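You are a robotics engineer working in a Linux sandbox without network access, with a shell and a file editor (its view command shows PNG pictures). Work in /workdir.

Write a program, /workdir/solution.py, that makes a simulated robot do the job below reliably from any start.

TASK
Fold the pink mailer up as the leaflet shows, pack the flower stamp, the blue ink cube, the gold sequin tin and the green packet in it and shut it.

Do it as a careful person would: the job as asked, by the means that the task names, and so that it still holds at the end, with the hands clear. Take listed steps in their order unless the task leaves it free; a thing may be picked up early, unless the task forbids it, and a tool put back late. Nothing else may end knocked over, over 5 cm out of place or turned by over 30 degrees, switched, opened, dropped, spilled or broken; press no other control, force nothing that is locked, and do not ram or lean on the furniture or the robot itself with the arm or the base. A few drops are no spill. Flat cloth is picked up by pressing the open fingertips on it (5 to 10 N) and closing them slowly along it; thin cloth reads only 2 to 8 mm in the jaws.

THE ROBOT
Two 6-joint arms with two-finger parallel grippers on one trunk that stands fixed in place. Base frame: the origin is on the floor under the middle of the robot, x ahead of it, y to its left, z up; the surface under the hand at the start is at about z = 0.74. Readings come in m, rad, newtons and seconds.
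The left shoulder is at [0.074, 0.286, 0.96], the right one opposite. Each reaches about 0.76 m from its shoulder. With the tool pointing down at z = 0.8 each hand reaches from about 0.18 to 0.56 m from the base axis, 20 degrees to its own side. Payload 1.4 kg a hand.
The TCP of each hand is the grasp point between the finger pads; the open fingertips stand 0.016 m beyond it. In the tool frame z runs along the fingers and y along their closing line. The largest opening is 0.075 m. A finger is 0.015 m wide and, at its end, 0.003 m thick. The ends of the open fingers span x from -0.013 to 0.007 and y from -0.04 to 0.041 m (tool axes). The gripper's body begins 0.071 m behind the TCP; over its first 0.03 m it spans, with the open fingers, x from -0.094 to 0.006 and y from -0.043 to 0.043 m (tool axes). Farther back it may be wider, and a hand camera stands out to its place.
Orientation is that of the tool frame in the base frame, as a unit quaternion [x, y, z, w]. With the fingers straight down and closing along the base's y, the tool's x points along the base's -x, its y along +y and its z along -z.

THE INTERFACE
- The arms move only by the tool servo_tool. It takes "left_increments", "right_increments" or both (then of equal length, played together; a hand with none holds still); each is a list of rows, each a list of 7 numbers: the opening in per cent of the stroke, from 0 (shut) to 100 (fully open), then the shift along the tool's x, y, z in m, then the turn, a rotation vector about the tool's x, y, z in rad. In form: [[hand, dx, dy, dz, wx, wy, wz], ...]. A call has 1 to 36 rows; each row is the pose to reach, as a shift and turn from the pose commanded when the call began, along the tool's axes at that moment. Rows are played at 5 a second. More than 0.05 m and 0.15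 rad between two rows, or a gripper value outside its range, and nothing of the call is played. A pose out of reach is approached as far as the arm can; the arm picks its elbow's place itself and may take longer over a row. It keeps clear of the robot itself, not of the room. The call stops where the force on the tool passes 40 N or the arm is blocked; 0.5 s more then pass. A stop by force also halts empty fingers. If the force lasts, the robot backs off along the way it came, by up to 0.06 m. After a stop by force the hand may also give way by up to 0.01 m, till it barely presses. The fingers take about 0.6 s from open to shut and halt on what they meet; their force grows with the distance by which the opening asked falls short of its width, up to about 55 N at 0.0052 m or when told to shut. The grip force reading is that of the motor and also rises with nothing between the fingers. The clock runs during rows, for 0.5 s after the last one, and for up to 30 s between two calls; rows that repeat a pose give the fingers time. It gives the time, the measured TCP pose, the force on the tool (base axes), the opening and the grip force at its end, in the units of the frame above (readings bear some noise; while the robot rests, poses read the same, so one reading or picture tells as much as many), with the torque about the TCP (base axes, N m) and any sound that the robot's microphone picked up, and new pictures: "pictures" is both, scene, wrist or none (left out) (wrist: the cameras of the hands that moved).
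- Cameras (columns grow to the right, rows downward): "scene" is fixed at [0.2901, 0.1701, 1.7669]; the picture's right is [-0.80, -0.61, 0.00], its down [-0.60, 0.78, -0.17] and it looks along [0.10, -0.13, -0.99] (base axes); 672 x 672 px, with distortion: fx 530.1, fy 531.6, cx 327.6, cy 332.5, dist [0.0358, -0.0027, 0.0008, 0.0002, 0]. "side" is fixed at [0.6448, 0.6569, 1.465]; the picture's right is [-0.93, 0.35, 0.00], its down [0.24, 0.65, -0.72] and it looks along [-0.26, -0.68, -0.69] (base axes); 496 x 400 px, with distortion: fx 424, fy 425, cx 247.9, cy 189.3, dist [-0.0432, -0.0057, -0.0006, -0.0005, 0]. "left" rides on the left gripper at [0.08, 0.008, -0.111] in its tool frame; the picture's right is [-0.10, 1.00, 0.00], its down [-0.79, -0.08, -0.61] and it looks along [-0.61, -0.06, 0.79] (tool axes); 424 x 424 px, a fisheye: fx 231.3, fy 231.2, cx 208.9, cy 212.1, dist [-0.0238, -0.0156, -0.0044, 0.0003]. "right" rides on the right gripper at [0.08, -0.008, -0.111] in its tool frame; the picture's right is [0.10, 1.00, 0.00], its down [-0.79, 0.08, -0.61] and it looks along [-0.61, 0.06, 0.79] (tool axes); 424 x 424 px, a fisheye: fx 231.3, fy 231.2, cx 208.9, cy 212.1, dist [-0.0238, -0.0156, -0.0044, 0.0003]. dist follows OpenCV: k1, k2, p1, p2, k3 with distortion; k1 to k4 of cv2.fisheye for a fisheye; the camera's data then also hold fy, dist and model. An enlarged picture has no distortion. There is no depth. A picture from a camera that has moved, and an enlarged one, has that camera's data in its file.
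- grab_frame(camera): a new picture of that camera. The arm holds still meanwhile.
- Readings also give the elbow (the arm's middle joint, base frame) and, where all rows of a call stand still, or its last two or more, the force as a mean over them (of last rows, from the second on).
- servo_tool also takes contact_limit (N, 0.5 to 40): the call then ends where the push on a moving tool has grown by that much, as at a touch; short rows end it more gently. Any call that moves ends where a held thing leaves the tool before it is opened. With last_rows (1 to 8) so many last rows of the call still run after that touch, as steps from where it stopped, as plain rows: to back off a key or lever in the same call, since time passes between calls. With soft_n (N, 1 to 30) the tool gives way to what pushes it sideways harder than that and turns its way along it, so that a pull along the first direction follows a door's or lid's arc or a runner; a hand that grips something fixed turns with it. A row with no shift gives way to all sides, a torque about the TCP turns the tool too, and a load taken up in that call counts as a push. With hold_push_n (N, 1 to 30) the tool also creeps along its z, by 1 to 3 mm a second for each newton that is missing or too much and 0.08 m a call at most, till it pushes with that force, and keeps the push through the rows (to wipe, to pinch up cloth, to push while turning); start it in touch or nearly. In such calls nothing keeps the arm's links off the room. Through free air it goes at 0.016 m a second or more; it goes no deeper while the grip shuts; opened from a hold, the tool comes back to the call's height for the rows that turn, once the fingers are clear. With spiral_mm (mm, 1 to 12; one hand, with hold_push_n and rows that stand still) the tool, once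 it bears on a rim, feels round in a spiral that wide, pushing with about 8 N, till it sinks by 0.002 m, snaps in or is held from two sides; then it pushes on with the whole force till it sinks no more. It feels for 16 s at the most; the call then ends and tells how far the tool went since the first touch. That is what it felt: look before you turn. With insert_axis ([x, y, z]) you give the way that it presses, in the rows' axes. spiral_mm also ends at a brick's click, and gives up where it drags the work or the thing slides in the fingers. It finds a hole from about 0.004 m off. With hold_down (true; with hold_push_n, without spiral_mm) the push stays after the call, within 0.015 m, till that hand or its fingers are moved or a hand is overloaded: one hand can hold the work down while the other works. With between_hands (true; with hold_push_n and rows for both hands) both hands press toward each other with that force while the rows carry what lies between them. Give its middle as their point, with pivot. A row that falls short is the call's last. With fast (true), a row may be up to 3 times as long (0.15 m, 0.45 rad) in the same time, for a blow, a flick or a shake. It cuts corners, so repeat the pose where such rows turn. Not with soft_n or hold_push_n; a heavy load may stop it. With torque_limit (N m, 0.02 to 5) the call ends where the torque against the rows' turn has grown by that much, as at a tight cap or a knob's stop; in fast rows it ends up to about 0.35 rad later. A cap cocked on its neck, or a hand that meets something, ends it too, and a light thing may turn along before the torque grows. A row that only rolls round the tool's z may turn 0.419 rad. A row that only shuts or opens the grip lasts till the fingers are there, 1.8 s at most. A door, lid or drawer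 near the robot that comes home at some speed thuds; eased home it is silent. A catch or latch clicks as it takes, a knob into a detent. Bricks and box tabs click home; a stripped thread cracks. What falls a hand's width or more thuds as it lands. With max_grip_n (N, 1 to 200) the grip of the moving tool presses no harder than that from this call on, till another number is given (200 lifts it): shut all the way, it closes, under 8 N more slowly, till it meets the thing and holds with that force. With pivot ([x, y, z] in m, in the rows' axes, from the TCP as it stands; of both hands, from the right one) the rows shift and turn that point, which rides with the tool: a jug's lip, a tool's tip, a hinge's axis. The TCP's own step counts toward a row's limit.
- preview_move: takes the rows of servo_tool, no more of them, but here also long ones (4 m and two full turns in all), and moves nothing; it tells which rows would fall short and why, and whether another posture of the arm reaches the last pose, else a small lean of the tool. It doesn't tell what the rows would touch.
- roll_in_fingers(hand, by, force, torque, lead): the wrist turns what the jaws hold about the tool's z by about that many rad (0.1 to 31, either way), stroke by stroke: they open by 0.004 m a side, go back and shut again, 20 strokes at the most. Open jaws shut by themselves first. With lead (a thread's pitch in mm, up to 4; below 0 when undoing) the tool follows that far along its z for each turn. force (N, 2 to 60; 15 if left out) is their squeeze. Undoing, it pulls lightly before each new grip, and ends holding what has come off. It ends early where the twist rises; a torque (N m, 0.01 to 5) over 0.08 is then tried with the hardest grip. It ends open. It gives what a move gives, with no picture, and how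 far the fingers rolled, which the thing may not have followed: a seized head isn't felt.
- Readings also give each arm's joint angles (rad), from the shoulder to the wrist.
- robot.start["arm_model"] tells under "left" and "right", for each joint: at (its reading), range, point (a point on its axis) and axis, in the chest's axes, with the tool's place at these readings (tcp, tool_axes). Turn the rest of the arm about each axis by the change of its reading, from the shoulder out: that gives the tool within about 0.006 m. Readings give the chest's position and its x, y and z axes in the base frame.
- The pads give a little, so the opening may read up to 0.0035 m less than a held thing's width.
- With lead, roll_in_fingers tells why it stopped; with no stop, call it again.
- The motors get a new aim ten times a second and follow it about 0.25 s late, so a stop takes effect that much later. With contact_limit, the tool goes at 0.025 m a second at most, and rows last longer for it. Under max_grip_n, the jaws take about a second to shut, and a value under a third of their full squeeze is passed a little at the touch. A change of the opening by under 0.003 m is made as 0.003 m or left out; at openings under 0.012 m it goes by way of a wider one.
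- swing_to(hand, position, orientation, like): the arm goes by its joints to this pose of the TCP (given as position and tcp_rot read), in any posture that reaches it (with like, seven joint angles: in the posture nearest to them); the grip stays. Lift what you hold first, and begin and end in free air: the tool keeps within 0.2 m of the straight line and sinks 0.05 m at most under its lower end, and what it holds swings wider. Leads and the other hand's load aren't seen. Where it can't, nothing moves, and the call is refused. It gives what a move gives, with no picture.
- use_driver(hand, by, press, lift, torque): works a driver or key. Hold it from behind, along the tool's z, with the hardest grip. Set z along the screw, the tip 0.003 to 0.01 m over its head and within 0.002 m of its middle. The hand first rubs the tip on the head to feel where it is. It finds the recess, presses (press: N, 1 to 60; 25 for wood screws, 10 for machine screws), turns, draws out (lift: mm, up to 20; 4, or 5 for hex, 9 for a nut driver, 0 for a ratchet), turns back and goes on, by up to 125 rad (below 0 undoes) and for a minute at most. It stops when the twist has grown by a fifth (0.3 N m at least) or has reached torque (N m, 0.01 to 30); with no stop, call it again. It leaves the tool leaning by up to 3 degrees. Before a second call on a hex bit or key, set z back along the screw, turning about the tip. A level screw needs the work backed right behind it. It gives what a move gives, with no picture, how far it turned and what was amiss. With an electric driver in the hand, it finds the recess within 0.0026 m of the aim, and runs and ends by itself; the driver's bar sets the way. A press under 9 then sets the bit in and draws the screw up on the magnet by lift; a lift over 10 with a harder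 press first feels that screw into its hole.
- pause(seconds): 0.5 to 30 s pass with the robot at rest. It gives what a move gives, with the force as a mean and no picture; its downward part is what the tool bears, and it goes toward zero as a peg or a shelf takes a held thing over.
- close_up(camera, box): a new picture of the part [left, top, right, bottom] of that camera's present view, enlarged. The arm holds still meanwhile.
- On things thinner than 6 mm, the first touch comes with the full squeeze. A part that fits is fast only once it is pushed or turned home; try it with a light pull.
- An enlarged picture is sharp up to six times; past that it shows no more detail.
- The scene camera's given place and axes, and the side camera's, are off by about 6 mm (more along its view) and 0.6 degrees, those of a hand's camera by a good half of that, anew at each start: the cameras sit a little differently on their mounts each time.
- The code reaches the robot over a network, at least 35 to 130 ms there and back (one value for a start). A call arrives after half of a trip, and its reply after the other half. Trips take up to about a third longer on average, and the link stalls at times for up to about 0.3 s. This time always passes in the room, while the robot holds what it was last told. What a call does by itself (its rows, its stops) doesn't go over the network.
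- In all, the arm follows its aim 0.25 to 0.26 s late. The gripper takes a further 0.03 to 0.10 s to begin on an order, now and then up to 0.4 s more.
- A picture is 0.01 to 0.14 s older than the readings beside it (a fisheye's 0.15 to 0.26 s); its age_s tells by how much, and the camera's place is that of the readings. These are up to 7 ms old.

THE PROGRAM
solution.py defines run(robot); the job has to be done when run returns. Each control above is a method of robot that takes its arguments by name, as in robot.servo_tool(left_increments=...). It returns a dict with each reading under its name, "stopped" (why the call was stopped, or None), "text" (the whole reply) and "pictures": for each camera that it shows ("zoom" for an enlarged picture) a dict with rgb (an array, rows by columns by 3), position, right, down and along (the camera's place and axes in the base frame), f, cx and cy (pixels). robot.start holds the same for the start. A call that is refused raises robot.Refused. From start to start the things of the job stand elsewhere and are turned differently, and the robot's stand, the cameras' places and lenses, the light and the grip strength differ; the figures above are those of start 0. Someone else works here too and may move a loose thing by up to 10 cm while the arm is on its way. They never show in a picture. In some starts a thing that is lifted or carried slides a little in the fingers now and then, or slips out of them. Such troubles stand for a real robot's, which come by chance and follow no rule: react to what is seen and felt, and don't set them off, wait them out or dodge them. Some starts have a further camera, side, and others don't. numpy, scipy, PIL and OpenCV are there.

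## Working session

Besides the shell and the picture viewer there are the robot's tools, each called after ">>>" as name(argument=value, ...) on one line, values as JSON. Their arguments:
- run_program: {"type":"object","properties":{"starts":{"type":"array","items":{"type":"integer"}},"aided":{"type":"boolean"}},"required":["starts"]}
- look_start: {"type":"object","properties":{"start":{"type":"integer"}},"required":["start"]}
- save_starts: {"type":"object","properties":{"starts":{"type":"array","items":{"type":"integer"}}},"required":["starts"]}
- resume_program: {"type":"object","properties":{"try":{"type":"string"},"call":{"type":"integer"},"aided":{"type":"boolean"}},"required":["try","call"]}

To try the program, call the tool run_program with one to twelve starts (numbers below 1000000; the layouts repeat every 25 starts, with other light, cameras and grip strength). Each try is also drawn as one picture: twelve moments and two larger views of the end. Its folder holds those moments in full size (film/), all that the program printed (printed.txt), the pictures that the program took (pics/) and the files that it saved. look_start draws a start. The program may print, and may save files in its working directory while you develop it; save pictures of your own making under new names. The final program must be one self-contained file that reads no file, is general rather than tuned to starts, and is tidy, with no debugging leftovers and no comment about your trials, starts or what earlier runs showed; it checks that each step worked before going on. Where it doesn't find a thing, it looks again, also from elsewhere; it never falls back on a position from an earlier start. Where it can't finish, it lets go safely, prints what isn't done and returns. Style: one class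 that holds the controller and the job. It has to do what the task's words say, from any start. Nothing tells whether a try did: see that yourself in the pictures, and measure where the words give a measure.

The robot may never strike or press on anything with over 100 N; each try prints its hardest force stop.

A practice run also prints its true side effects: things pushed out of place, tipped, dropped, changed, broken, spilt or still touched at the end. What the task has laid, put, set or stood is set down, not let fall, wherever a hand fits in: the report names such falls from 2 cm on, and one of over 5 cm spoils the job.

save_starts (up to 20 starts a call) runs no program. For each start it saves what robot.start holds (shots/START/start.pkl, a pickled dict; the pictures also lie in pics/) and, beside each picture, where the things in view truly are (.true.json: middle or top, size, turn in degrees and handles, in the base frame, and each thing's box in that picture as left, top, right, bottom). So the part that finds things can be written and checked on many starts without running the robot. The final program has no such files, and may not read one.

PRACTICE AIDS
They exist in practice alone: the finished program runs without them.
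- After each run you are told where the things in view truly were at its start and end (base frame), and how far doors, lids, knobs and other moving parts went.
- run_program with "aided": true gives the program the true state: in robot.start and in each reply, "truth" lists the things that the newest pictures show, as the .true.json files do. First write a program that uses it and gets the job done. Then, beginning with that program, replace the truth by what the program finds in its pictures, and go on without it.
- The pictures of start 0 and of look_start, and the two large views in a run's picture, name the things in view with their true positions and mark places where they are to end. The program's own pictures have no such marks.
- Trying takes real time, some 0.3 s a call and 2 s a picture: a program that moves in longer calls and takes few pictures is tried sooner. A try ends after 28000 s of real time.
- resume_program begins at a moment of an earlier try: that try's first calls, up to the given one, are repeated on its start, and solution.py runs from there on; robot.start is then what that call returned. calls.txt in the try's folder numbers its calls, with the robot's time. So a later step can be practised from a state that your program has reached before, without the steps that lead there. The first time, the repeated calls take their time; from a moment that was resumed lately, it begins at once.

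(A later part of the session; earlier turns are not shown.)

```bash
cd /workdir; cat dev/prim.py; cat dev/e38.py
```

```text
UP=A(0,0,1)
def nrm(v): return v/np.linalg.norm(v)
def polar(H,u,a,r,back=0):
    a=np.radians(a); e=u*np.cos(a)+UP*np.sin(a); n=u*np.sin(a)-UP*np.cos(a)
    return H+e*r+n*back,e
def padoff(d,h,M,u,g):
    R=M@DOWN; sy=np.sign(R[:,1]@u); x=.006 if R[2,0]<-.05 else (-.0049 if R[2,0]>.05 else .0005)
    d.off[h]=A(x,sy*.0375*g/100,.016)
def strut(d,h,H,u,L,M,N,top,O,g=55,lead=3,dz=3.5):
    padoff(d,h,M,u,g); E=H+u*L
    one(d,h,E+u*5+UP*30,M=M,g=g); one(d,h,E+u*5+UP*8)
    one(d,h,E+u*3.5-UP*dz,step=.005,hold=1); one(d,h,E-UP*dz,F=-u*N,hold=1)
    w=[]
    for a in range(5,top+1,5):
        p,e=polar(H,u,a,L,1.5); w.append(W(d,p+UP*lead,F=-e*N))
    d.go(**{h:w},step=.003,pictures='wrist'); d.angles(O)
    p,e=polar(H,u,top-15,L+12)
    d.go(**{h:[W(d,p,F=(0,0,0)),W(d,p+u*20)]},step=.015,pictures='wrist',hold=1); d.angles(O)
def scoop(d,h,H,u,L,M,a0,top,O,g=55,N=4,dip=12,r1=None,wait=0,back=True):
    padoff(d,h,M,u,g); E,_=polar(H,u,a0,L,1.5); R=M@DOWN; slope=-(R[:,2]@u)/-R[2,2]
    z=max(4,E[2]-dip); T=E+(z-E[2])*(UP+u*slope); v=T-H; r0=np.linalg.norm(v); b0=np.degrees(np.arctan2(v[2],v@u)); r1=r1 or L-16
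    one(d,h,T+u*22+UP*25,T+u*16,M=M,g=g); one(d,h,T,step=.006)
    w=[]
    for a in np.linspace(b0,top,int((top-b0)/8)+2):
        t=np.clip((a-b0)/(70-b0),0,1); p,e=polar(H,u,a,r0+(r1-r0)*t,1.5*t+3*np.clip((a-90)/60,0,1)); w.append(W(d,p,F=-e*N*(1-t)))
    d.go(**{h:w},step=.008,pictures='wrist',hold=1); d.angles(O)
    if wait: d.call('pause',seconds=wait)
    if back:
        rest=.55*(top-12)
        d.go(**{h:[W(d,polar(H,u,a,r1,4)[0]) for a in np.linspace(top,rest-10,8)]+[W(d,polar(H,u,rest-10,L+15,14)[0]+UP*10)]},step=.015,pictures='wrist',hold=1); d.angles(O)
X,Y=A(1,0,0),A(0,1,0)
def fix(d):
    c,B=d.box(); d.e.x[BOX:BOX+2]=c[:2]; d.e.x[BOX+5]=np.arctan2(B[1,0],B[0,0])
def see(d,cams=('scene',),**k):
    t=d.tang(); d.e.bent(3,**t); look(d,cams,**k)
def hold(d,h,H,N=24,yaw=None,p0=8,g=100,z=3):
    d.off[h]=A(.006,0,.016)
    if yaw is None: yaw=azim(d,h,(*H,0))
    M=first(d,h,[(*H,0),(*H,40)],[Rz(yaw)@Ry(-p) for p in range(p0,50,4)])
    d.go(**{h:[W(d,(*H,z+30),M,g),W(d,(*H,z+8))]})
    F=N*.35; d.go(**{h:[W(d,(*H,z)),W(d,F=(0,0,-F))]},step=.005)
    for k in range(4):
        f=d.F(h)[2]
        if f>N-4: break
        F+=min(8,(N-f)*.55); d.go(**{h:[W(d,F=(0,0,-F))]})
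OTHER={'left':'right','right':'left'}
def strut(d,h,H,u,L,M,N,top,O,g=55,lead=3,dz=2.5):
    padoff(d,h,M,u,g); E=H+u*L; o=OTHER[h]; F0=d.force[o]@d.e.box()[1]
    one(d,h,E+u*5+UP*30,M=M,g=g); one(d,h,E+u*5+UP*8)
    one(d,h,E+u*4-UP*dz,step=.005,hold=1)
    ts=(.25,.5,.75,1)
    d.go(**{h:[W(d,E+u*4*(1-t)-UP*dz,F=-u*N*t) for t in ts],o:[W(d,F=F0+u*N*.5*t) for t in ts]},hold=1,pictures='wrist'); d.angles(O)
    w=[]
    for a in range(5,top+1,5):
        p,e=polar(H,u,a,L,1.5); w.append(W(d,p+UP*lead,F=-e*N))
    d.go(**{h:w[:4]},step=.003,pictures='wrist'); d.angles(O)
    d.go(**{h:w[4:]},step=.004,pictures='wrist'); d.angles(O)
    p,e=polar(H,u,top-15,L+12)
    d.go(**{h:[W(d,p,F=(0,0,0)),W(d,p+u*20)],o:[W(d,F=F0)]},step=.015,pictures='wrist',hold=1); d.angles(O)
def strut(d,h,H,u,L,M,N,top,O,g=55,lead=3,dz=2.5,down=6,step=.004):
    padoff(d,h,M,u,g); E=H+u*L; o=OTHER[h]; F0=d.force[o]@d.e.box()[1]
    one(d,h,E+u*5+UP*30,M=M,g=g); one(d,h,E+u*5+UP*8)
    one(d,h,E+u*4-UP*dz,step=.005,hold=1)
    ts=(.25,.5,.75,1)
    d.go(**{h:[W(d,E+u*4*(1-t)-UP*dz,F=-u*N*t-UP*down*t) for t in ts],o:[W(d,F=F0+u*N*.4*t) for t in ts]},hold=1,pictures='wrist'); d.angles(O)
    w=[]
    for a in range(5,top+1,5):
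        p,e=polar(H,u,a,L,1.5); w.append(W(d,p+UP*lead,F=-e*N-UP*down*max(0,1-a/10)))
    d.go(**{h:w[:2]},step=step,pictures='wrist'); d.angles(O)
    d.go(**{h:w[2:5]},step=step,pictures='wrist'); d.angles(O)
    d.go(**{h:w[5:]},step=step,pictures='wrist'); d.angles(O)
    p,e=polar(H,u,top-15,L+12)
    d.go(**{h:[W(d,p,F=(0,0,0)),W(d,p+u*20)],o:[W(d,F=F0)]},step=.015,pictures='wrist',hold=1); d.angles(O)
def over(d,h,H,u,a0,top,r0,r1,Mf,O,y=None,wait=2,back=3):
    """closed fingers push a flap from a0 to top"""
    def w(a,b=back):
        t=np.clip((a-a0)/(top-a0),0,1); return W(d,polar(H,u,a,r0+(r1-r0)*t,b)[0],Mf(t),0)
    d.go(**{h:[w(a) for a in np.linspace(a0,top,14)]},step=.012,pictures='both',hold=1); d.angles(O)
    if wait: d.call('pause',seconds=wait)
    return w
def mir(h,M): S=np.diag([1,SG[h],1]); return S@M@S
def mp(h,p): return A(p[0],SG[h]*p[1],p[2])
def front_ear(d,h,O,gap=9,wait=2):
    M=mir(h,Rx(-28)@Rz(-90)); d.off[h]=A(0,0,.016); z=36
    def w(a,g=75,r=40): a=np.radians(a); return W(d,mp(h,(-61.5+r*np.sin(a)-g/2,94.8+r*np.cos(a),z)),M,g/.75)
    d.go(**{h:[W(d,mp(h,(-115,190,100)),M,60),w(-35,45,48)]}); 
    d.go(**{h:[w(a,g) for a,g in((-15,45),(0,45),(20,45),(40,50),(60,55),(80,60),(100,60),(120,55),(140,45))]},step=.012,pictures='wrist'); d.angles(O)
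    d.go(**{h:[W(d,mp(h,(-63.5+g/2,58,z)),M,g/.75) for g in(28,20,14,gap)]},hold=2,pictures='wrist'); d.angles(O)
    d.call('pause',seconds=wait)
    d.go(**{h:[W(d,mp(h,(-63.5+20,58,z)),M,60),W(d,mp(h,(-43,90,z+60)))]},pictures='both'); d.angles(O)
def back_ear(d,h,O,top=150,lean=38,r=42,wait=2):
    d.off[h]=A(0,0,.010)
    def w(a,g,r=r,z=40): return W(d,mp(h,A(61.5,94.8,z)+Rz(a)@A(0,r,0)),mir(h,Rz(a-90)@Ry(-lean)),g)
    d.go(**{h:[w(0,60,r+60,110)]}); d.go(**{h:[w(0,60)]},pictures='wrist'); d.go(**{h:[w(0,7)]},hold=3); d.angles(O)
    for lo,hi in((0,90),(90,top)):
        d.go(**{h:[w(a,7) for a in np.linspace(lo,hi,9)[1:]]},pictures='both' if hi==top else 'wrist',turn=.13); d.angles(O)
    d.call('pause',seconds=wait)
    d.go(**{h:[w(a,7) for a in np.linspace(top,85,6)[1:]]+[w(85,25),w(85,25),w(80,25,r+40,95)]},pictures='both',turn=.13); d.angles(O)
def ear(d,h,end,O,top=150,r=42,z=38,wait=2,a0=0):
    """end +1 back, -1 front"""
    d.off[h]=A(0,0,.010); wall=d.tang()['back' if end>0 else 'front']
    def w(a,g,r=r,z=z,lean=90):
        p=A(end*(61.5+z/np.tan(np.radians(lean))),94.8,z)+Rz(end*a)@A(0,r,0); b=max(a,a0)
        return W(d,mp(h,p),mir(h,Rz(b-90)@Ry(-38) if end>0 else Rz(90-b)@Ry(-18)),g)
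    d.go(**{h:[w(0,60,r+60,110) if end>0 else w(0,60,r+10,110,80)]}); d.go(**{h:[w(0,60,lean=wall)]},pictures='wrist')
    d.go(**{h:[w(0,30,lean=wall),w(a0,7,lean=(90+wall)/2)]},hold=2); d.angles(O)
    for lo,hi in((a0,90),(90,top)):
        d.go(**{h:[w(a,7) for a in np.linspace(lo,hi,9)[1:]]},pictures='wrist',turn=.13); d.angles(O)
    d.call('pause',seconds=wait)
    d.go(**{h:[w(top-8,25),w(top-15,25)]+[w(a,25) for a in np.linspace(top-15,85,5)[1:]]+[w(85,35,r+(35 if end>0 else -10),100)]},pictures='both',turn=.13); d.angles(O)
def ear(d,h,end,O,top=145,r=44,z=36,wait=2,a0=0):
    """end +1 back, -1 front"""
    d.off[h]=A(0,0,.010); wall=d.tang()['back' if end>0 else 'front']
    def w(a,g,r=r,z=z,lean=82):
        p=A(end*(61.5+z/np.tan(np.radians(lean))),94.8,z)+Rz(end*a)@A(0,r,0); b=max(a,a0)
        return W(d,mp(h,p),mir(h,Rz(b-90)@Ry(-np.interp(a,(80,135),(38,22))) if end>0 else Rz(90-b)@Ry(-18)),g)
    d.go(**{h:[w(0,60,r+60,110) if end>0 else w(0,60,r+10,110)]}); d.go(**{h:[w(0,60,lean=wall)]},pictures='wrist')
    d.go(**{h:[w(0,30,lean=wall),w(a0,9)]},hold=2); d.angles(O)
    for lo,hi in((a0,90),(90,top)):
        d.go(**{h:[w(a,9) for a in np.linspace(lo,hi,9)[1:]]},pictures='wrist',turn=.13); d.angles(O)
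    d.call('pause',seconds=wait)
    d.go(**{h:[w(top-8,25),w(top-15,25)]+[w(a,25) for a in np.linspace(top-15,85,5)[1:]]+[w(85,35,r+(25 if end>0 else -10),95)]},pictures='both',turn=.13); d.angles(O)
def ear(d,h,end,O,top=145,r=44,z=26,wait=2,a0=0):
    """end +1 back, -1 front"""
    d.off[h]=A(0,0,.016); wall=d.tang()['back' if end>0 else 'front']
    def w(a,gap,r=r,z=z,lean=82):
        p=A(end*(61.5+z/np.tan(np.radians(lean))),94.8,z)+Rz(end*a)@A(0,r,0); b=max(a,a0)
        if end>0:
            t=np.clip((a-80)/25,0,1); gap=max(gap,7+23*t); p=p+t*A(-5+6*np.clip((a-105)/40,0,1),2-gap/2,0)
        return W(d,mp(h,p),mir(h,Rz(min(b,90)-90)@Ry(-38) if end>0 else Rz(90-b)@Ry(-18)),gap/.75)
    d.go(**{h:[w(0,45,r+60,110) if end>0 else w(0,45,r+10,110)]}); d.go(**{h:[w(0,45,lean=wall)]},pictures='wrist')
    d.go(**{h:[w(0,22,lean=wall),w(a0,7)]},hold=2); d.angles(O)
    for lo,hi in((a0,90),(90,top)):
        d.go(**{h:[w(a,7) for a in np.linspace(lo,hi,9)[1:]]},pictures='wrist',turn=.13); d.angles(O)
    d.call('pause',seconds=wait)
    d.go(**{h:[w(top-8,19),w(top-15,19)]+[w(a,19) for a in np.linspace(top-15,80,5)[1:]]+[w(80,25,r+(35 if end>0 else 0),95)]},pictures='both',turn=.13); d.angles(O)
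def grab_front(d,h,O,y=50,z=32,pitch=35,wall=None):
    d.off[h]=A(0,0,.016); wall=wall or d.tang()['front']; M=mir(h,Rz(-90)@Ry(-pitch))
    def w(lean,gap,y=y,z=z): return W(d,mp(h,(-61.5-z/np.tan(np.radians(lean)),y,z)),M,gap/.75)
    d.go(**{h:[w(80,45,y+25,105),w(wall-4,45,y+10,70),w(wall,45)]})
    d.go(**{h:[w(wall,20),w(88,8),w(88,0)]},hold=3,max_grip_n=30); d.angles(O)
    def tilt(a,F=0):
        T=Rx(-a); p=A(0,98.2,0)+T@(A(-62.6,y,z)-A(0,98.2,0))
        return W(d,mp(h,p),mir(h,T)@M,None,(0,0,-F))
    return tilt
def chain(d,h,O,tilt,x=-8,pitch=24,r=44):
    o=OTHER[h]; d.off[h]=A(0,0,.016)
    def w(y,z,lean,gap=0,pitch=pitch):
        M=Rx(-lean)@Ry(-pitch); return W(d,mp(h,A(x,y,z)+M@Y*gap/2),mir(h,M),gap/.75)
    d.go(**{h:[w(250,70,42,0,10),w(250,12,42,0,10)],o:[tilt(7)]},pictures='both'); d.angles(O)
    d.go(**{h:[w(214,9,42,0,10)]},step=.01,pictures='wrist'); d.go(**{o:[tilt(0),tilt(0,8)]},turn=.04,pictures='wrist'); d.angles(O)
    def up(a): t=a/90; p,_=polar(A(0,98.2,1.5),Y,a,116-2*t,4*t); return w(p[1],p[2],42,0,10+(pitch-10)*min(1,1.5*t))
    d.go(**{h:[up(a) for a in np.linspace(4,50,6)[1:]]},step=.012,pictures='wrist'); d.angles(O)
    d.go(**{h:[up(a) for a in np.linspace(50,90,6)[1:]]},step=.012,pictures='both'); d.angles(O)
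    def roll(a):
        t=np.radians(min(90,a*.65)); c=A(0,98.2-6.8*np.sin(t),64.6+6.8*np.cos(t))
        p,_=polar(c,Y,90+a,r,np.interp(a,(0,90,180),(4,2.5,1.5))); lean=np.interp(a,(0,70,110,160),(42,20,15,0))
        gap=np.interp(a,(10,70),(0,70)) if a<95 else (np.interp(a,(95,130,170),(114,102,99.7))-p[1])/np.cos(np.radians(lean))
        return w(p[1],p[2],lean,gap)
    for lo,hi in((0,50),(50,90),(90,130),(130,165)):
        d.go(**{h:[roll(a) for a in np.linspace(lo,hi,6)[1:]]},step=.008,pictures='wrist'); d.angles(O)
    d.go(**{h:[w(94.8-g/2,24,0,g) for g in(16,13,10,7)]},hold=3,pictures='both'); d.angles(O); print(d.r[h+'_grasp_force'])
    d.go(**{h:[w(94.8-15,24,0,30),w(94.8-15,24,0,30),w(94.8-15,100,0,30)]},pictures='both'); d.angles(O)
def settle(d,h,n=2,lim=9):
    for k in range(n):
        e=(d.aim(h)[0]-d.tip(h)[0])*A(1,1,0); F=d.force[h]+e*260; F*=min(1,lim/(np.linalg.norm(F)+1e-9))
        d.go(**{h:[(None,None,None,F)]},hold=1,pictures='wrist')
def drag(d,x,y,hd,pts={'left':(0,150),'right':(0,-150)},N=5):
    c0,B0=d.e.box(); h0=np.degrees(np.arctan2(B0[1,0],B0[0,0]))
    M={'left':Rx(-10),'right':Rx(20)@Ry(-12)}
    for h in pts: d.off[h]=A(0,0,.016)
    def pose(h,t,z,F=0):
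        c=c0+(A(x,y,c0[2])-c0)*t; B=Rz(h0+(hd-h0)*t); return (c+B@A(*pts[h],z)/1000,B@M[h]@DOWN,0,A(0,0,-F))
    d.go(**{h:[pose(h,0,70),pose(h,0,12)] for h in pts})
    d.go(**{h:[pose(h,0,3),pose(h,0,3,N)] for h in pts},step=.005,hold=1)
    d.go(**{h:[pose(h,1,3,N)] for h in pts},step=.012,turn=.05,hold=2)
    d.go(**{h:[pose(h,1,3),pose(h,1,90)] for h in pts},pictures='both')
    d.e.x[BOX:BOX+2]=x,y; d.e.x[BOX+5]=np.radians(hd); d.angles('front back')
def start(d,O):
    h='left'; P0=12
    M=Rx(-50)@Ry(-P0); n=Rx(-50)@Y; d.off[h]=A(.006,0,.016)
    def w(y,z,gap): return W(d,A(196,y,z)-n*gap/2,M,gap/.75)
    d.go(left=[w(160,40,28),w(152,5,28)]); d.go(left=[w(120,5,28)],step=.01)
    G=A(196,87.4,1.5)+Rx(38)@A(0,28,0)
    d.go(left=[W(d,G,M,12),W(d,G,M,0)],hold=6,step=.008,max_grip_n=14,pictures='wrist'); d.angles(O); print(d.r['left_grasp_force'])
    unhold(d,'right',50)
    H=(-95,-15); MR=Rx(25)@Rz(90)
    d.go(right=[W(d,(*H,40),MR,50),W(d,(*H,11))]); d.go(right=[W(d,(*H,3)),W(d,F=(0,0,-12))],step=.005)
    def at(a,b): return W(d,A(-61.5,0,1.5)+Ry(-a)@(A(123,0,0)+Ry(-b)@(G-A(61.5,0,1.5))),Ry(-a-b)@M)
    d.go(left=[at(a,min(5,a/6)) for a in np.linspace(0,70,12)[1:]],step=.02,pictures='wrist'); d.angles(O)
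    d.go(left=[at(a,5) for a in(60,50,40,32)],step=.03); unhold(d,'right',50)
    d.go(left=[at(a,5) for a in(20,10,0)],right=[W(d,(-40,-60,70),Rz(25)@Ry(-28),100)],step=.02,pictures='both'); d.angles(O)
    fix(d)
    hold(d,'right',(-22,-45),yaw=25,p0=28); d.angles(O)
    def lid(b,F=0):
        wing=np.interp(b,(10,90),(38,2)); T=Ry(-b)@Rx(wing-38)
        return W(d,A(61.5,0,3)+Ry(-b)@(A(0,87.4,0)+Rx(wing-38)@(G-A(61.5,87.4,1.5))),T@M@Ry(np.interp(b,(5,90),(0,P0+52))),None,Ry(-b)@UP*F)
    d.go(left=[lid(b,b/70) for b in range(10,91,10)],step=.02,pictures='wrist'); d.angles(O)
    d.go(left=[lid(b) for b in (80,70,60,50,42)],step=.02,pictures='wrist'); d.angles(O)
    unhold(d,'right',60); d.go(right=[W(d,(-20,-150,90),Rz(60)@Ry(-30)),W(d,(0,-205,60),Rz(90)@Ry(-30))],pictures='both'); d.angles(O)
    fix(d); hold(d,'right',(0,-212),yaw=90,p0=30,N=27)
    d.go(left=[lid(b,b/70) for b in (50,60,70,80,90,100,110,120,130,134)],step=.02,pictures='both',hold=1); d.angles(O)
    d.go(left=[lid(b) for b in range(130,69,-10)],step=.02,pictures='wrist'); d.angles(O)
    d.go(left=[W(d,g=50)],hold=2,max_grip_n=200); p=laim(d,h)
    d.go(left=[W(d,p+A(0,55,40))],pictures='both'); d.angles(O)
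def front(d,O):
    h='left'; M=Rx(-33)@Ry(-18)@Rz(-90); H=A(-61.5,48,1.5)
    unhold(d,'right',90)
    d.go(left=[W(d,(-60,150,140),M,40)],right=[W(d,(10,-100,110),Rz(90)@Ry(-42),10)],pictures='both')
    fix(d); see(d,('left','right','scene'))
    hold(d,'right',(14,-42),yaw=90,p0=42,N=27,g=10)
    padoff(d,h,M,-X,40); a0=d.tang()['front']; E,_=polar(H,-X,a0,62.8,1.5); T=E+A(3,0,-12)
    one(d,h,T-X*22+UP*30,T-X*16,M=M,g=40); one(d,h,T,step=.006)
    def w(a,F=1): return W(d,polar(H,-X,a,np.interp(a,(20,70),(56,54)),1.5)[0]+UP*3,F=Ry(a)@UP*F*np.interp(a,(20,60,135),(0,2,3.5)))
    d.go(left=[w(a) for a in np.linspace(a0-5,90,8)],step=.01,pictures='wrist'); d.angles(O)
    d.go(left=[w(a) for a in np.linspace(90,138,7)[1:]],step=.01,pictures='wrist',hold=1); d.angles(O)
    d.call('pause',seconds=8)
    d.go(left=[w(a,0) for a in np.linspace(130,62,8)]+[W(d,polar(H,-X,60,80,14)[0]+UP*10)],step=.015,pictures='wrist',hold=1); d.angles(O)
    unhold(d,'right',90)
    d.go(left=[W(d,(-60,190,130))],right=[W(d,(0,-205,90))],pictures='both'); fix(d); d.angles(O)
def ears(d,O):
    see(d,('left','right','scene'))
    hold(d,'right',(0,-212),yaw=90,p0=30,N=27); h='left'
    d.go(left=[W(d,(20,200,130),Rz(-90)@Ry(-38))])
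    ear(d,h,1,O,wait=6); ear(d,h,-1,O,wait=6)
    unhold(d,'right',90)
    d.go(left=[W(d,(-20,150,120)),W(d,(0,205,60),Rz(-90)@Ry(-30),100)],right=[W(d,(20,-210,110))],pictures='both'); d.angles(O)
    fix(d); see(d,('left','right','scene'))
    hold(d,'left',(0,212),yaw=-90,p0=30,N=27)
    h='right'
    ear(d,h,1,O,wait=6); ear(d,h,-1,O,a0=25,wait=6)
    M=Rx(20)@Ry(-10)@Rz(90); one(d,h,(-100,-50,95),(-100,-50,50),M=M,g=0); one(d,h,(-63,-50,55),F=(2,0,0),step=.012,pictures='wrist'); d.angles(O); one(d,h,(-90,-50,55),(-90,-70,110),F=(0,0,0),step=.012)
    unhold(d,'left',90); d.go(left=[W(d,(0,212,110))],right=[W(d,(-20,-150,130))],pictures='both'); d.angles(O)
def ear(d,h,end,O,wait=5,r=42,u=28):
    d.off[h]=A(0,0,.016); wall=d.tang()['back' if end>0 else 'front']
    def w(a,out=0,up=0,F=0):
        th=wall-np.interp(a,(90,150),(0,12)); E=A(end*np.cos(np.radians(th)),0,np.sin(np.radians(th))); V=A(-end*E[2],0,end*E[0])
        c,s=np.cos(np.radians(a)),np.sin(np.radians(a)); n=Y*s-V*c
        p=A(end*61.5,94.8+out,1.5+up)+E*u+r*(Y*c+V*s)+n*6
        M=Rx(-np.interp(a,(45,90,130),(42,25,8)))@Ry(-np.interp(a,(30,90),(15,40))) if end>0 else Rx(-12)@Ry(-15)
        return W(d,mp(h,p),mir(h,M),0,mp(h,-n*F))
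    a0=-30 if end>0 else -50
    d.go(**{h:[w(a0,70 if end>0 else 20,75),w(a0,45 if end>0 else 10,10),w(a0)]})
    d.go(**{h:[w(a,F=1) for a in np.linspace(a0,90,9)[1:]]},step=.015,pictures='wrist'); d.angles(O)
    d.go(**{h:[w(a,F=1.3) for a in np.linspace(90,148,6)[1:]]},step=.015,pictures='wrist',hold=1); d.angles(O)
    d.call('pause',seconds=wait)
    d.go(**{h:[w(a) for a in np.linspace(148,70,6)[1:]]+[w(70,15,10),w(70,25,75)]},pictures='both'); d.angles(O)
def ears(d,O):
    see(d,('left','right','scene'))
    hold(d,'right',(0,-212),yaw=90,p0=30,N=27); h='left'
    ear(d,h,1,O); ear(d,h,-1,O)
    unhold(d,'right',90)
    d.go(left=[W(d,(-20,170,120)),W(d,(0,205,60),Rz(-90)@Ry(-30),100)],right=[W(d,(20,-230,110))],pictures='both'); d.angles(O)
    fix(d); see(d,('left','right','scene'))
    hold(d,'left',(0,212),yaw=-90,p0=30,N=27)
    h='right'
    ear(d,h,1,O); ear(d,h,-1,O)
    one(d,h,(-110,-60,100),(-110,-50,50),g=0); one(d,h,(-68,-50,52),F=(2,0,0),step=.012,pictures='wrist'); d.angles(O); one(d,h,(-100,-50,52),(-100,-70,110),F=(0,0,0),step=.012)
    unhold(d,'left',90); d.go(left=[W(d,(0,212,110))],right=[W(d,(-40,-150,130))],pictures='both'); d.angles(O)
def ear(d,h,end,O,wait=5,r=44,u=30):
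    d.off[h]=A(0,0,.016); wall=d.tang()['back' if end>0 else 'front']
    def w(a,out=0,up=0,F=0):
        th=wall-np.interp(a,(90,150),(0,12)); E=A(end*np.cos(np.radians(th)),0,np.sin(np.radians(th))); V=A(-end*E[2],0,end*E[0])
        c,s=np.cos(np.radians(a)),np.sin(np.radians(a)); n=Y*s-V*c
        p=A(end*61.5,94.8+out,1.5)+E*u+r*(Y*c+V*s)+n*6; p[2]=max(p[2],24 if end>0 else 36)+up
        M=Rx(-np.interp(a,(60,100,135),(50,25,8)))@Ry(-np.interp(a,(0,60,100,135),(15,45,45,39))) if end>0 else Rx(-12)@Ry(-14)
        return W(d,mp(h,p),mir(h,M),0,mp(h,-n*F))
    a0=-35 if end>0 else -50; top=148 if end>0 else 142
    d.go(**{h:[w(a0,70 if end>0 else 20,75),w(a0,45 if end>0 else 10,10),w(a0)]})
    d.go(**{h:[w(a,F=1) for a in np.linspace(a0,90,9)[1:]]},step=.015,pictures='wrist'); d.angles(O)
    d.go(**{h:[w(a,F=1.3) for a in np.linspace(90,top,6)[1:]]},step=.015,pictures='wrist',hold=1); d.angles(O)
    d.call('pause',seconds=wait)
    d.go(**{h:[w(a) for a in np.linspace(top,70,6)[1:]]+[w(70,15,10),w(70,25,75)]},pictures='both'); d.angles(O)
def grab_ear(d,h,O,wall):
    d.off[h]=A(0,0,.016)
    def w(th,gap=0,tilt=0,F=0,back=0):
        M=Ry(-45+(90-th)*.6); p=A(61.5,94.8,1.5)+Ry(90-th)@A(-34,0,30)+M@UP*back; T=Rx(-tilt); e=A(0,98.2,0)
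        return W(d,mp(h,e+T@(p-e)),mir(h,T@M),gap/.75,(0,0,-F))
    d.go(**{h:[w(wall,40,back=75)]}); d.go(**{h:[w(wall,40)]},step=.015)
    d.go(**{h:[w(wall,10),w(wall,0)]},hold=4,max_grip_n=35); d.go(**{h:[w(88)]},pictures='both',turn=.06); d.angles(O)
    return w
def rise(d,h,O,tilt,x=-8,pitch=24):
    o=OTHER[h]; d.off[h]=A(0,0,.016)
    def w(y,z,lean,gap=0,pitch=pitch):
        M=Rx(-lean)@Ry(-pitch); return W(d,mp(h,A(x,y,z)+M@Y*gap/2),mir(h,M),gap/.75)
    d.go(**{h:[w(255,90,42,0,10),w(255,12,42,0,10)]}); d.go(**{o:[tilt(7)]},pictures='both',turn=.06); d.angles(O)
    d.go(**{h:[w(214,9,42,0,10)]},step=.01,pictures='wrist'); d.go(**{o:[tilt(0),tilt(0,8)]},turn=.04,pictures='wrist'); d.angles(O)
    def up(a): t=a/90; p,_=polar(A(0,98.2,1.5),Y,a,116-2*t,4*t); return w(p[1],p[2],42,0,10+(pitch-10)*min(1,1.5*t))
    d.go(**{h:[up(a) for a in np.linspace(4,50,6)[1:]]},step=.012,pictures='wrist'); d.angles(O)
    d.go(**{h:[up(a) for a in np.linspace(50,90,6)[1:]]},step=.012,pictures='both'); d.angles(O)
def roll(d,h,O,x=-8,pitch=24,r=44):
    def w(y,z,lean,gap=0,pitch=pitch):
        M=Rx(-lean)@Ry(-pitch); return W(d,mp(h,A(x,y,z)+M@Y*gap/2),mir(h,M),gap/.75)
    def roll(a):
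        t=np.radians(min(90,a*.65)); c=A(0,98.2-6.8*np.sin(t),64.6+6.8*np.cos(t))
        p,_=polar(c,Y,90+a,r,np.interp(a,(0,90,180),(4,2.5,1.5))); lean=np.interp(a,(0,70,110,160),(42,20,15,0))
        gap=np.interp(a,(10,70),(0,70)) if a<95 else (np.interp(a,(95,130,170),(114,102,99.7))-p[1])/np.cos(np.radians(lean))
        return w(p[1],p[2],lean,gap)
    for lo,hi in((0,50),(50,90),(90,130),(130,165)):
        d.go(**{h:[roll(a) for a in np.linspace(lo,hi,6)[1:]]},step=.008,pictures='wrist'); d.angles(O)
    d.go(**{h:[w(94.8-g/2,24,0,g) for g in(16,13,10,7)]},hold=3,pictures='both'); d.angles(O); print(d.r[h+'_grasp_force'])
    d.go(**{h:[w(94.8-15,24,0,30),w(94.8-15,24,0,30),w(94.8-15,100,0,30)]},pictures='both'); d.angles(O)
def run(robot):
    d=Bot(robot,('057_start12',87)); O='front back wingL wingR fearL bearL fearR bearR'; h='left'
    ear(d,h,-1,O)
    unhold(d,'right',90)
    d.go(left=[W(d,(-20,170,120)),W(d,(0,205,60),Rz(-90)@Ry(-30),100)],right=[W(d,(20,-230,110))],pictures='both'); d.angles(O)
    fix(d); see(d,('left','right','scene'))
    hold(d,'left',(0,212),yaw=-90,p0=30,N=27)
    h='right'
    ear(d,h,1,O); ear(d,h,-1,O)
    one(d,h,(-110,-60,100),(-110,-50,50),g=0); one(d,h,(-68,-50,52),F=(2,0,0),step=.012,pictures='wrist'); d.angles(O); one(d,h,(-100,-50,52),(-100,-70,110),F=(0,0,0),step=.012)
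    unhold(d,'left',90); d.go(left=[W(d,(0,212,110))],right=[W(d,(-40,-150,130))],pictures='both'); d.angles(O)
    O='front back lid wingL fearL bearL outerL topL innerL'
    fix(d); see(d,('left','right','scene'))
    w=grab_ear(d,'right',O,d.tang()['back'])
    d.off['left']=A(0,0,.016); one(d,'left',(15,150,140),(15,126,135),M=Rx(-42)@Ry(-15),g=0); one(d,'left',(88,126,135),pictures='wrist'); d.angles(O); one(d,'left',(30,130,135),(0,200,130),pictures='both'); d.angles(O)
    fix(d)
    rise(d,'left',O,lambda a,F=0:w(90,0,a,F)); roll(d,'left',O); d.save()
```

View /workdir/start0/pics/000_scene.png

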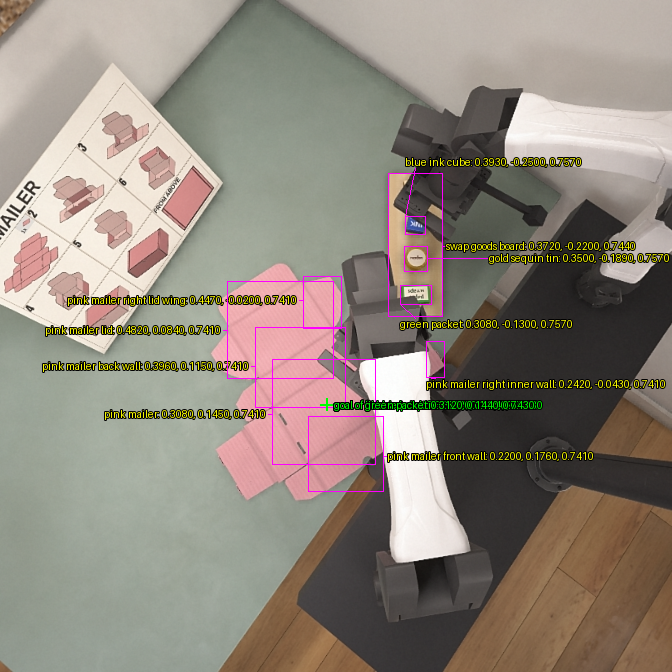

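```bash
cd /workdir; ls v; ls runs | tail -70 | tr '\n' ' '; cat dev/geo.py dev/dry.py dev/util.py mo.py last.sh; cat dev/e18.py dev/e37.py
```

```text
a.png
all0.png
all1.png
all2.png
b.png
003_start16 004_start9 005_start9 006_start12 006_start9 007_start7 008_start7 009_start7 010_start7 011_start7 012_start7 013_start7 014_start7 015_start7 016_start12 017_start12 018_start12 019_start12 020_start12 021_start12 022_start12 023_start12 024_start12 025_start12 026_start12 027_start12 028_start12 029_start12 030_start12 031_start12 032_start12 033_start12 034_start12 035_start12 036_start12 037_start12 038_start12 039_start12 040_start12 041_start12 042_start12 043_start12 044_start12 045_start12 046_start12 047_start12 048_start12 049_start12 050_start12 051_start12 052_start12 053_start12 054_start12 055_start12 056_start12 057_start12 058_start12 exec(open('/workdir/dev/util.py').read())
X,Y,UP=np.eye(3)
def cloud(gap=0):
    P=[];L=[]
    for s in np.r_[np.arange(0,54,3.),np.arange(54,88,5.)]:
        x0=np.interp(s,(0,12,29,54,87),(-4.9,-16,-26.6,-92,-92)); t=np.interp(s,(0,27,46,87),(2.9,7.7,15.6,20))
        for x in np.linspace(x0,6,max(2,int((6-x0)/4))):
            for y in(0,t/2,t):
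                for sg in(1,-1): P.append((x,sg*(gap/2+y),-s)); L.append(('tip' if s<30 else 'fin')+('+' if sg>0 else '-'))
    for s in np.arange(87,200,8.):
        for k in((1,.8,.6,.4,.2) if s==87 else (1,)):
            for a in np.linspace(0,6.28,50): P.append((-44+50*k*np.cos(a),43*k*np.sin(a),-s)); L.append('body')
    for x in np.arange(6,100,6.):
        for y in(-21,-10,0,10,21):
            for s in(112,127,142): P.append((x,y,-s)); L.append('cam')
    return np.array(P),np.array(L)
def pdist(P,n,T):
    R,t=T[n]; Q=(P-t*1000)@R; poly=PANELS[n][3][:,:2]*1000; a=poly; b=np.roll(poly,-1,0); d=b-a
    u=np.clip(((Q[:,None,:2]-a)*d).sum(2)/(d*d).sum(1),0,1); e=np.linalg.norm(Q[:,None,:2]-a-u[...,None]*d,axis=2).min(1)
    c=((a[:,1]>Q[:,1:2])!=(b[:,1]>Q[:,1:2]))&(Q[:,:1]<d[:,0]*(Q[:,1:2]-a[:,1])/(d[:,1]+1e-12)+a[:,0]); e[c.sum(1)%2==1]=0
    return np.hypot(e,Q[:,2]-1.5)-1.5
def clear(p,M,gap,ang,lim=15,skip=()):
    P,L=cloud(gap); P=P@(M@DOWN).T+p; T=frames(ang); out=[]
    for n in PANELS:
        if n in skip: continue
        d=pdist(P,n,T); k=d.argmin()
        if d[k]<lim: out.append(f'{n}:{d[k]:.0f}({L[k]})')
    k=P[:,2].argmin()
    if P[k,2]<lim: out.append(f'table:{P[k,2]:.0f}({L[k]})')
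    return ' '.join(out)
def view(items,ang,f='/workdir/v/a.png',views=((0,2),(1,2),(0,1)),k=1.5):
    T=frames(ang); ims=[]
    for i,j in views:
        im=np.full((520,520,3),255,np.uint8); o=A(260,420 if j==2 else 260)
        px=lambda Q:np.round(o+Q[:,[i,j]]*A(k,-k)).astype(np.int32)
        for p,M,gap in items:
            P,L=cloud(gap); P=P@(M@DOWN).T+p
            for q,l in zip(px(P),L): cv2.circle(im,tuple(map(int,q)),1,{'b':(150,150,150),'c':(0,150,0)}.get(l[0],(0,0,200) if l[-1]=='+' else (0,160,200)),-1)
        for n,pp in PANELS.items():
            R,t=T[n]; cv2.polylines(im,[px((pp[3]@R.T+t)*1000)],True,(220,0,100),1,cv2.LINE_AA)
        ims.append(im)
    show(ims,3,f)
"""dry run: IK only"""
import sys,io,os
os.chdir('/tmp')
src=open('/workdir/solution.py').read(); exec(src)
class Fake:
    start={}
    def __getattr__(s,n): return lambda **k: dict(stopped=None,text='',pictures={'zoom':None})
def _move(s,left=None,right=None,**k):
    for h,w in(('left',left),('right',right)):
        if w:
            p,R,g=w[-1]; s.cmd[h]=(p,R); s.r[h+'_position']=p; s.r[h+'_tcp_rot']=Rot.from_matrix(R).as_quat(); s.r[h+'_joint angles']=np.insert(s.q[h],2,0)
    s.n+=1; s.last=dict(stopped=None,text=''); return s.last
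_init=Dev.__init__
def init(s,robot,state=None):
    with open(f'/workdir/runs/{state[0]}/states.pkl','rb') as f: robot.start=pickle.load(f)['r']
    _init(s,robot,state)
Dev.__init__=init; Dev.move=_move; Dev.save=lambda s:None; Dev.angles=lambda *a,**k:None; Dev.zoom=lambda *a,**k:None
import collections
Dev.tang=lambda s:collections.defaultdict(lambda:60.)
fix=lambda d:None
see=lambda *a,**k:None
look=lambda *a,**k:None
Bot.tell=lambda s,h: print(s.n,h,np.round(laim(s,h)),np.round(s.q[h],2)) if len(sys.argv)>1 else None
run(Fake()); print('dry ok')
exec(open('/workdir/dev/lib.py').read()); exec(open('/workdir/dev/model.py').read())
from PIL import Image
import glob
def load(f):
    p=json.load(open(f[:-4]+'.json')); p={k:(np.array(v) if isinstance(v,list) else v) for k,v in p.items()}
    p['rgb']=np.array(Image.open(f).convert('RGB')); return p
def show(ims,cols,f='/workdir/v/a.png'):
    h=max(i.shape[0] for i in ims); w=max(i.shape[1] for i in ims); W=np.zeros((h*((len(ims)-1)//cols+1),w*cols,3),np.uint8)
    for k,i in enumerate(ims): W[k//cols*h:k//cols*h+i.shape[0],k%cols*w:k%cols*w+i.shape[1]]=i
    Image.fromarray(W).save(f)
exec(open('/workdir/dev/kin.py').read())
exec(open('/workdir/dev/est.py').read())
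#!/usr/bin/env python3
import sys,os
from PIL import Image, ImageDraw
cols=int(sys.argv[1]); w=int(sys.argv[2]); fs=sys.argv[3:]
ims=[Image.open(f).convert('RGB') for f in fs]
ims=[i.resize((w,int(w*i.size[1]/i.size[0])),Image.LANCZOS) for i in ims]
rows=[ims[i:i+cols] for i in range(0,len(ims),cols)]
H=[max(i.size[1] for i in r) for r in rows]
W=Image.new('RGB',(cols*w,sum(H)))
for k,(f,i) in enumerate(zip(fs,ims)):
    d=ImageDraw.Draw(i); d.rectangle([0,0,90,12],fill=(0,0,0)); d.text((2,0),os.path.basename(f)[:-4],fill=(255,255,0))
    W.paste(i,(k%cols*w,sum(H[:k//cols])))
W.save('/workdir/v/a.png')
#!/bin/bash
cd /workdir; R=$(ls -d runs/* | tail -1); echo $R; n=${1:-30}; head -$n $R/printed.txt | cut -c1-130
Z=$(ls $R/pics/*zoom*.png 2>/dev/null | tail -${2:-6}); [ -n "$Z" ] && python3 mo.py 3 420 $Z
def run(robot):
    d=Bot(robot,('022_start12',18)); O='front back lid wingL'; h='left'
    X,Y=A(1,0,0),A(0,1,0)
    one(d,h,(-100,60,70),M=Rz(-90),g=55)
    hold(d,'right',(150,-50))
    H=A(-61.5,35,1.5)
    strut(d,h,H,-X,62.8,Ry(-9)@Rz(-90),11,60,O)
    scoop(d,h,H,-X,62.8,Ry(-15)@Rz(-90),d.tang()['front'],105,O,N=6)
    H=A(192,87.4,1.5)
    ML=first(d,h,[(192,144,-3),(192,90,60)],[Rx(-9)@Ry(-p) for p in range(0,50,4)])
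    one(d,h,(-80,60,110),(150,150,90),M=Rz(-45))
    strut(d,h,H,Y,53.1,ML,9,60,O)
    ML=first(d,h,[(192,144,-3),(192,90,60),(192,50,10)],[Rx(-28)@Ry(-p) for p in range(0,50,4)])
    scoop(d,h,H,Y,53.1,ML,d.tang()['wingL'],175,O,wait=3)
    d.save()
def run(robot):
    d=Bot(robot,('052_start12',60)); O='front back lid wingL outerL outerR'; P0=12; M=Rx(-50)@Ry(-P0); G=A(196,87.4,1.5)+Rx(38)@A(0,28,0)
    def lid(b,F=0):
        wing=np.interp(b,(10,90),(38,2)); T=Ry(-b)@Rx(wing-38)
        return W(d,A(61.5,0,3)+Ry(-b)@(A(0,87.4,0)+Rx(wing-38)@(G-A(61.5,87.4,1.5))),T@M@Ry(np.interp(b,(5,90),(0,P0+52))),None,Ry(-b)@UP*F)
    d.go(left=[lid(142,2)],pictures='both',hold=1); d.angles(O); d.call('pause',seconds=8); d.zoom('side' if 'side' in d.pics else 'scene',d.at(60,0,30),.1); d.angles(O)
    d.go(left=[lid(b) for b in range(130,79,-10)],step=.02,pictures='wrist'); d.angles(O)
    d.go(left=[W(d,g=50)],hold=2,max_grip_n=200)
    p,R=d.aim('left'); d.go(left=[(p-R[:,2]*.05,)],pictures='both'); d.angles(O)
    front(d,O); ears(d,'front back wingL wingR fearL bearL fearR bearR'); d.save()
```

```bash
cd /workdir; ls runs/056_start12 runs/056_start12/pics | head -80 | tr '\n' ' '; cat runs/056_start12/printed.txt | cut -c1-170 | tail -70
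```

```text
runs/056_start12: calls.txt film film.png pics printed.txt solution.py states.pkl  runs/056_start12/pics: 106_left.json 106_left.png 106_right.json 106_right.png 106_scene.json 106_scene.png 111_left.json 111_left.png 113_left.json 113_left.png 115_left.json 115_left.png 115_scene.json 115_scene.png 117_left.json 117_left.png 118_left.json 118_left.png 121_left.json 121_left.png 121_scene.json 121_scene.png 123_left.json 123_left.png 123_right.json 123_right.png 123_scene.json 123_scene.png 129_right.json 129_right.png 131_right.json 131_right.png 133_right.json 133_right.png 133_scene.json 133_scene.png 135_right.json 135_right.png 136_right.json 136_right.png 138_right.json 138_right.png 138_scene.json 138_scene.png 140_right.json 140_right.png 143_left.json 143_left.png 143_right.json 143_right.png 143_scene.json 143_scene.png    ang: front=79.9* back=76.7* lid=1.0* fearL=-1.2* bearL=-1.1* wingL=13.0* fearR=-1.2* bearR=0.6* wingR=0.6* | [0.406, 0.118, 0.741] 6.0 0
   look [(548, 380), (421, 298), (409, 322)] [0.4071 0.1175 0.74  ] 5.14
   posture right 0
#80 t=182.2 r tip=[  -0.8 -210.9    9.9] err=[-0.8  1.1 -1.1] rot=0.5 F=[0.4 0.3 1.1] gap=75.0
#81 t=183.8 r tip=[  -2.1 -212.8    0.9] err=[-2.  -0.8 -2.1] rot=0.3 F=[ 1.7 -1.5 17.9] gap=75.0
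#82 t=184.7 r tip=[  -4.5 -213.4   -1.1] err=[-4.5 -1.4 -4.1] rot=0.8 F=[-1.1 -1.6 23.6] gap=75.0
#83 t=189.3 l tip=[ 92.6 125.9  20.5] err=[-0.8 -2.3 -2.2] rot=0.2 F=[ 0.7  0.1 -0.6] gap=0.0
#84 t=192.1 l tip=[ 31.3 102.7  38.6] err=[4.2 1.9 0.2] rot=1.5 F=[0.7 3.4 1.4] gap=0.0
   ang: front=79.9* back=76.7* fearL=-1.2 bearL=80.8 wingL=48.9 fearR=-1.2 bearR=0.6 wingR=0.6* | [0.406, 0.118, 0.745] 6.0 2
#85 t=193.9 l tip=[50.  63.9 38.2] err=[ 1.5  1.6 -0.2] rot=1.2 F=[-1.5  2.8  1.7] gap=0.0
   ang: front=79.9* back=66.4 fearL=-1.2* bearL=151.2 wingL=120.6 fearR=-1.2 bearR=1.5 wingR=0.6* | [0.406, 0.118, 0.745] 6.0 2
#87 t=202.5 l tip=[ 29.9 139.5 108.4] err=[-1.6 -0.3 -4. ] rot=0.5 F=[ 0.3 -0.3 -1.5] gap=0.0
   ang: front=79.9* back=66.3* fearL=-1.2 bearL=88.3 wingL=69.6 fearR=-1.2 bearR=1.4 wingR=0.6* | [0.406, 0.118, 0.742] 6.0 0
REACH ["left hand out of reach, approached as far as the arm can: row 10 (row 10: the arm would meet the robot's body; short by 0.004 m and 0.0 rad)"]
#88 t=205.1 l tip=[-103.   118.6   23. ] err=[-1.1  1.4  0.2] rot=0.2 F=[0.5 0.3 0.3] gap=0.0
#89 t=207.3 l tip=[-29.1 104.3  36.4] err=[-4.1  3.5  0. ] rot=0.8 F=[-1.   1.  -0.2] gap=0.0
   ang: front=91.2 back=66.3* fearL=77.4 bearL=88.3 wingL=69.6* fearR=-1.2 bearR=1.4* wingR=0.6* | [0.408, 0.118, 0.744] 5.0 1
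#90 t=209.1 l tip=[-51.1  68.2  37.3] err=[-4.7  5.8 -0.4] rot=0.8 F=[ 0.4 -0.   0.9] gap=0.0
   ang: front=68.2 back=66.3* fearL=153.1 bearL=88.3 wingL=69.6* fearR=-1.2 bearR=1.4 wingR=0.6* | [0.408, 0.118, 0.742] 5.0 0
#92 t=217.0 l tip=[-30.6 142.9 109.6] err=[-1.   3.1 -1. ] rot=0.2 F=[ 0.4 -0.2 -0.6] gap=0.0
   ang: front=68.1* back=66.3* fearL=89.5 bearL=88.3 wingL=69.5 fearR=-1.2 bearR=1.4 wingR=0.6* | [0.408, 0.118, 0.742] 5.0 0
#93 t=219.2 r tip=[  -0.5 -210.4   89.5] err=[-0.5  1.7 -3.5] rot=0.6 F=[-0.7  0.3 -1. ] gap=75.0
#94 t=223.2 l tip=[ -0.3 207.4  60.8] err=[-0.3  2.4  0.8] rot=0.4 F=[-1.1 -0.2  0. ] gap=75.0
#94 t=223.2 r tip=[  19.7 -229.2  107.3] err=[-0.3  0.8 -2.7] rot=0.2 F=[-1.2  0.8 -0.2] gap=75.0
   ang: front=68.1* back=66.3* fearL=89.5 bearL=88.3 wingL=69.5 fearR=-1.2* bearR=1.4 wingR=0.6 | [0.408, 0.119, 0.742] 5.0 0
   look [(468, 278), (378, 214), (456, 318)] [0.4084 0.1192 0.74  ] 4.77
   posture left 0
#95 t=224.5 l tip=[ -2.7 212.9  12.9] err=[-2.7  0.9  1.9] rot=0.4 F=[-1.  -0.1  1.2] gap=75.0
#96 t=226.1 l tip=[ -2.2 212.7   2.3] err=[-2.2  0.7 -0.7] rot=0.3 F=[ 0.3  2.4 12.7] gap=74.8
#97 t=227.1 l tip=[ -4.8 213.2   0.6] err=[-4.7  1.2 -2.4] rot=0.2 F=[ 2.4  2.4 21.3] gap=74.8
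#98 t=227.9 l tip=[ -5.7 213.4   0.3] err=[-5.7  1.4 -2.7] rot=0.1 F=[ 3.5  2.1 24. ] gap=74.8
#99 t=232.5 r tip=[  96.1 -127.7   13.8] err=[-0.6  0.5 -2.8] rot=0.4 F=[-0.7 -1.   1.1] gap=0.0
#100 t=235.5 r tip=[  34.3 -100.4   41.2] err=[-0.   0.4 -2.9] rot=0.2 F=[ 0.5 -0.3 -0.9] gap=0.0
   ang: front=68.1* back=76.0 fearL=89.5* bearL=88.3* wingL=69.5* fearR=-1.1 bearR=82.3 wingR=0.5 | [0.408, 0.119, 0.744] 5.0 1
#101 t=237.3 r tip=[ 57.  -62.5  38.8] err=[ 1.6 -0.1 -1.4] rot=0.3 F=[-1.7 -2.5  0.8] gap=0.0
   ang: front=68.1* back=59.7 fearL=89.4 bearL=88.3* wingL=69.5* fearR=-1.1* bearR=150.2 wingR=0.5 | [0.408, 0.118, 0.741] 5.0 0
#103 t=245.8 r tip=[  39.5 -138.9  114.4] err=[ 1.   0.9 -2.8] rot=0.6 F=[ 0.4  0.7 -1.3] gap=0.0
   ang: front=68.1* back=59.7* fearL=89.4 bearL=88.3 wingL=69.5* fearR=-1.1* bearR=87.9 wingR=0.5 | [0.408, 0.118, 0.741] 5.0 0
#104 t=248.4 r tip=[-121.3 -127.9    9.2] err=[-15.9 -10.7  -4.9] rot=4.3 F=[-5.7 -5.2  6.9] gap=0.0
#105 t=250.6 r tip=[ -33.5 -101.6   42.2] err=[-0.6 -0.8 -0.9] rot=0.3 F=[-1.7 -3.  -0. ] gap=0.0
   ang: front=89.5 back=59.7* fearL=89.4 bearL=88.3* wingL=69.5* fearR=73.4 bearR=87.8 wingR=0.5* | [0.417, 0.119, 0.746] 7.0 3
#106 t=252.4 r tip=[-55.8 -65.8  37.8] err=[-1.6 -3.4 -2.1] rot=1.0 F=[ 0.1 -0.4  0.9] gap=0.0
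   ang: front=61.7 back=59.7* fearL=89.4 bearL=88.2 wingL=69.5* fearR=163.1 bearR=87.8 wingR=0.5* | [0.413, 0.119, 0.742] 6.0 0
#108 t=260.6 r tip=[ -37.3 -138.2  114.1] err=[-0.1  1.6 -2.3] rot=0.1 F=[1.3 0.6 0. ] gap=0.0
   ang: front=61.7* back=59.7* fearL=89.4 bearL=88.2 wingL=69.5* fearR=96.1 bearR=87.8 wingR=0.5* | [0.413, 0.119, 0.742] 6.0 0
#109 t=262.8 r tip=[-109.3  -49.    48.9] err=[ 0.7  1.  -1.1] rot=0.4 F=[1.  0.4 0.6] gap=0.0
#110 t=264.2 r tip=[-62.  -47.7  54. ] err=[6.  2.3 2. ] rot=0.8 F=[-2.6  0.6  4.7] gap=0.0
   ang: front=92.2 back=59.7* fearL=89.4 bearL=88.2 wingL=69.5* fearR=96.1 bearR=87.8 wingR=0.5* | [0.413, 0.119, 0.741] 7.0 0
#111 t=266.6 r tip=[-98.4 -70.8 106.4] err=[ 1.6 -0.8 -3.6] rot=0.2 F=[-0.6 -1.3 -1.1] gap=0.0
#112 t=269.1 l tip=[ -2.6 211.1  91.3] err=[-2.6 -0.9 -1.7] rot=0.3 F=[ 0.3  0.9 -1.3] gap=75.0
#113 t=270.7 l tip=[ -2.1 211.6 108.9] err=[-2.1 -0.4 -1.1] rot=0.3 F=[ 0.5 -1.1 -0.6] gap=75.0
#113 t=270.7 r tip=[ -40.4 -149.7  126. ] err=[-0.4  0.3 -4. ] rot=0.5 F=[-1.2 -0.9 -0.1] gap=0.0
   ang: front=80.4* back=59.7* fearL=89.4 bearL=88.2 wingL=69.4* fearR=96.1 bearR=87.8 wingR=0.5* | [0.413, 0.119, 0.742] 7.0 0
```

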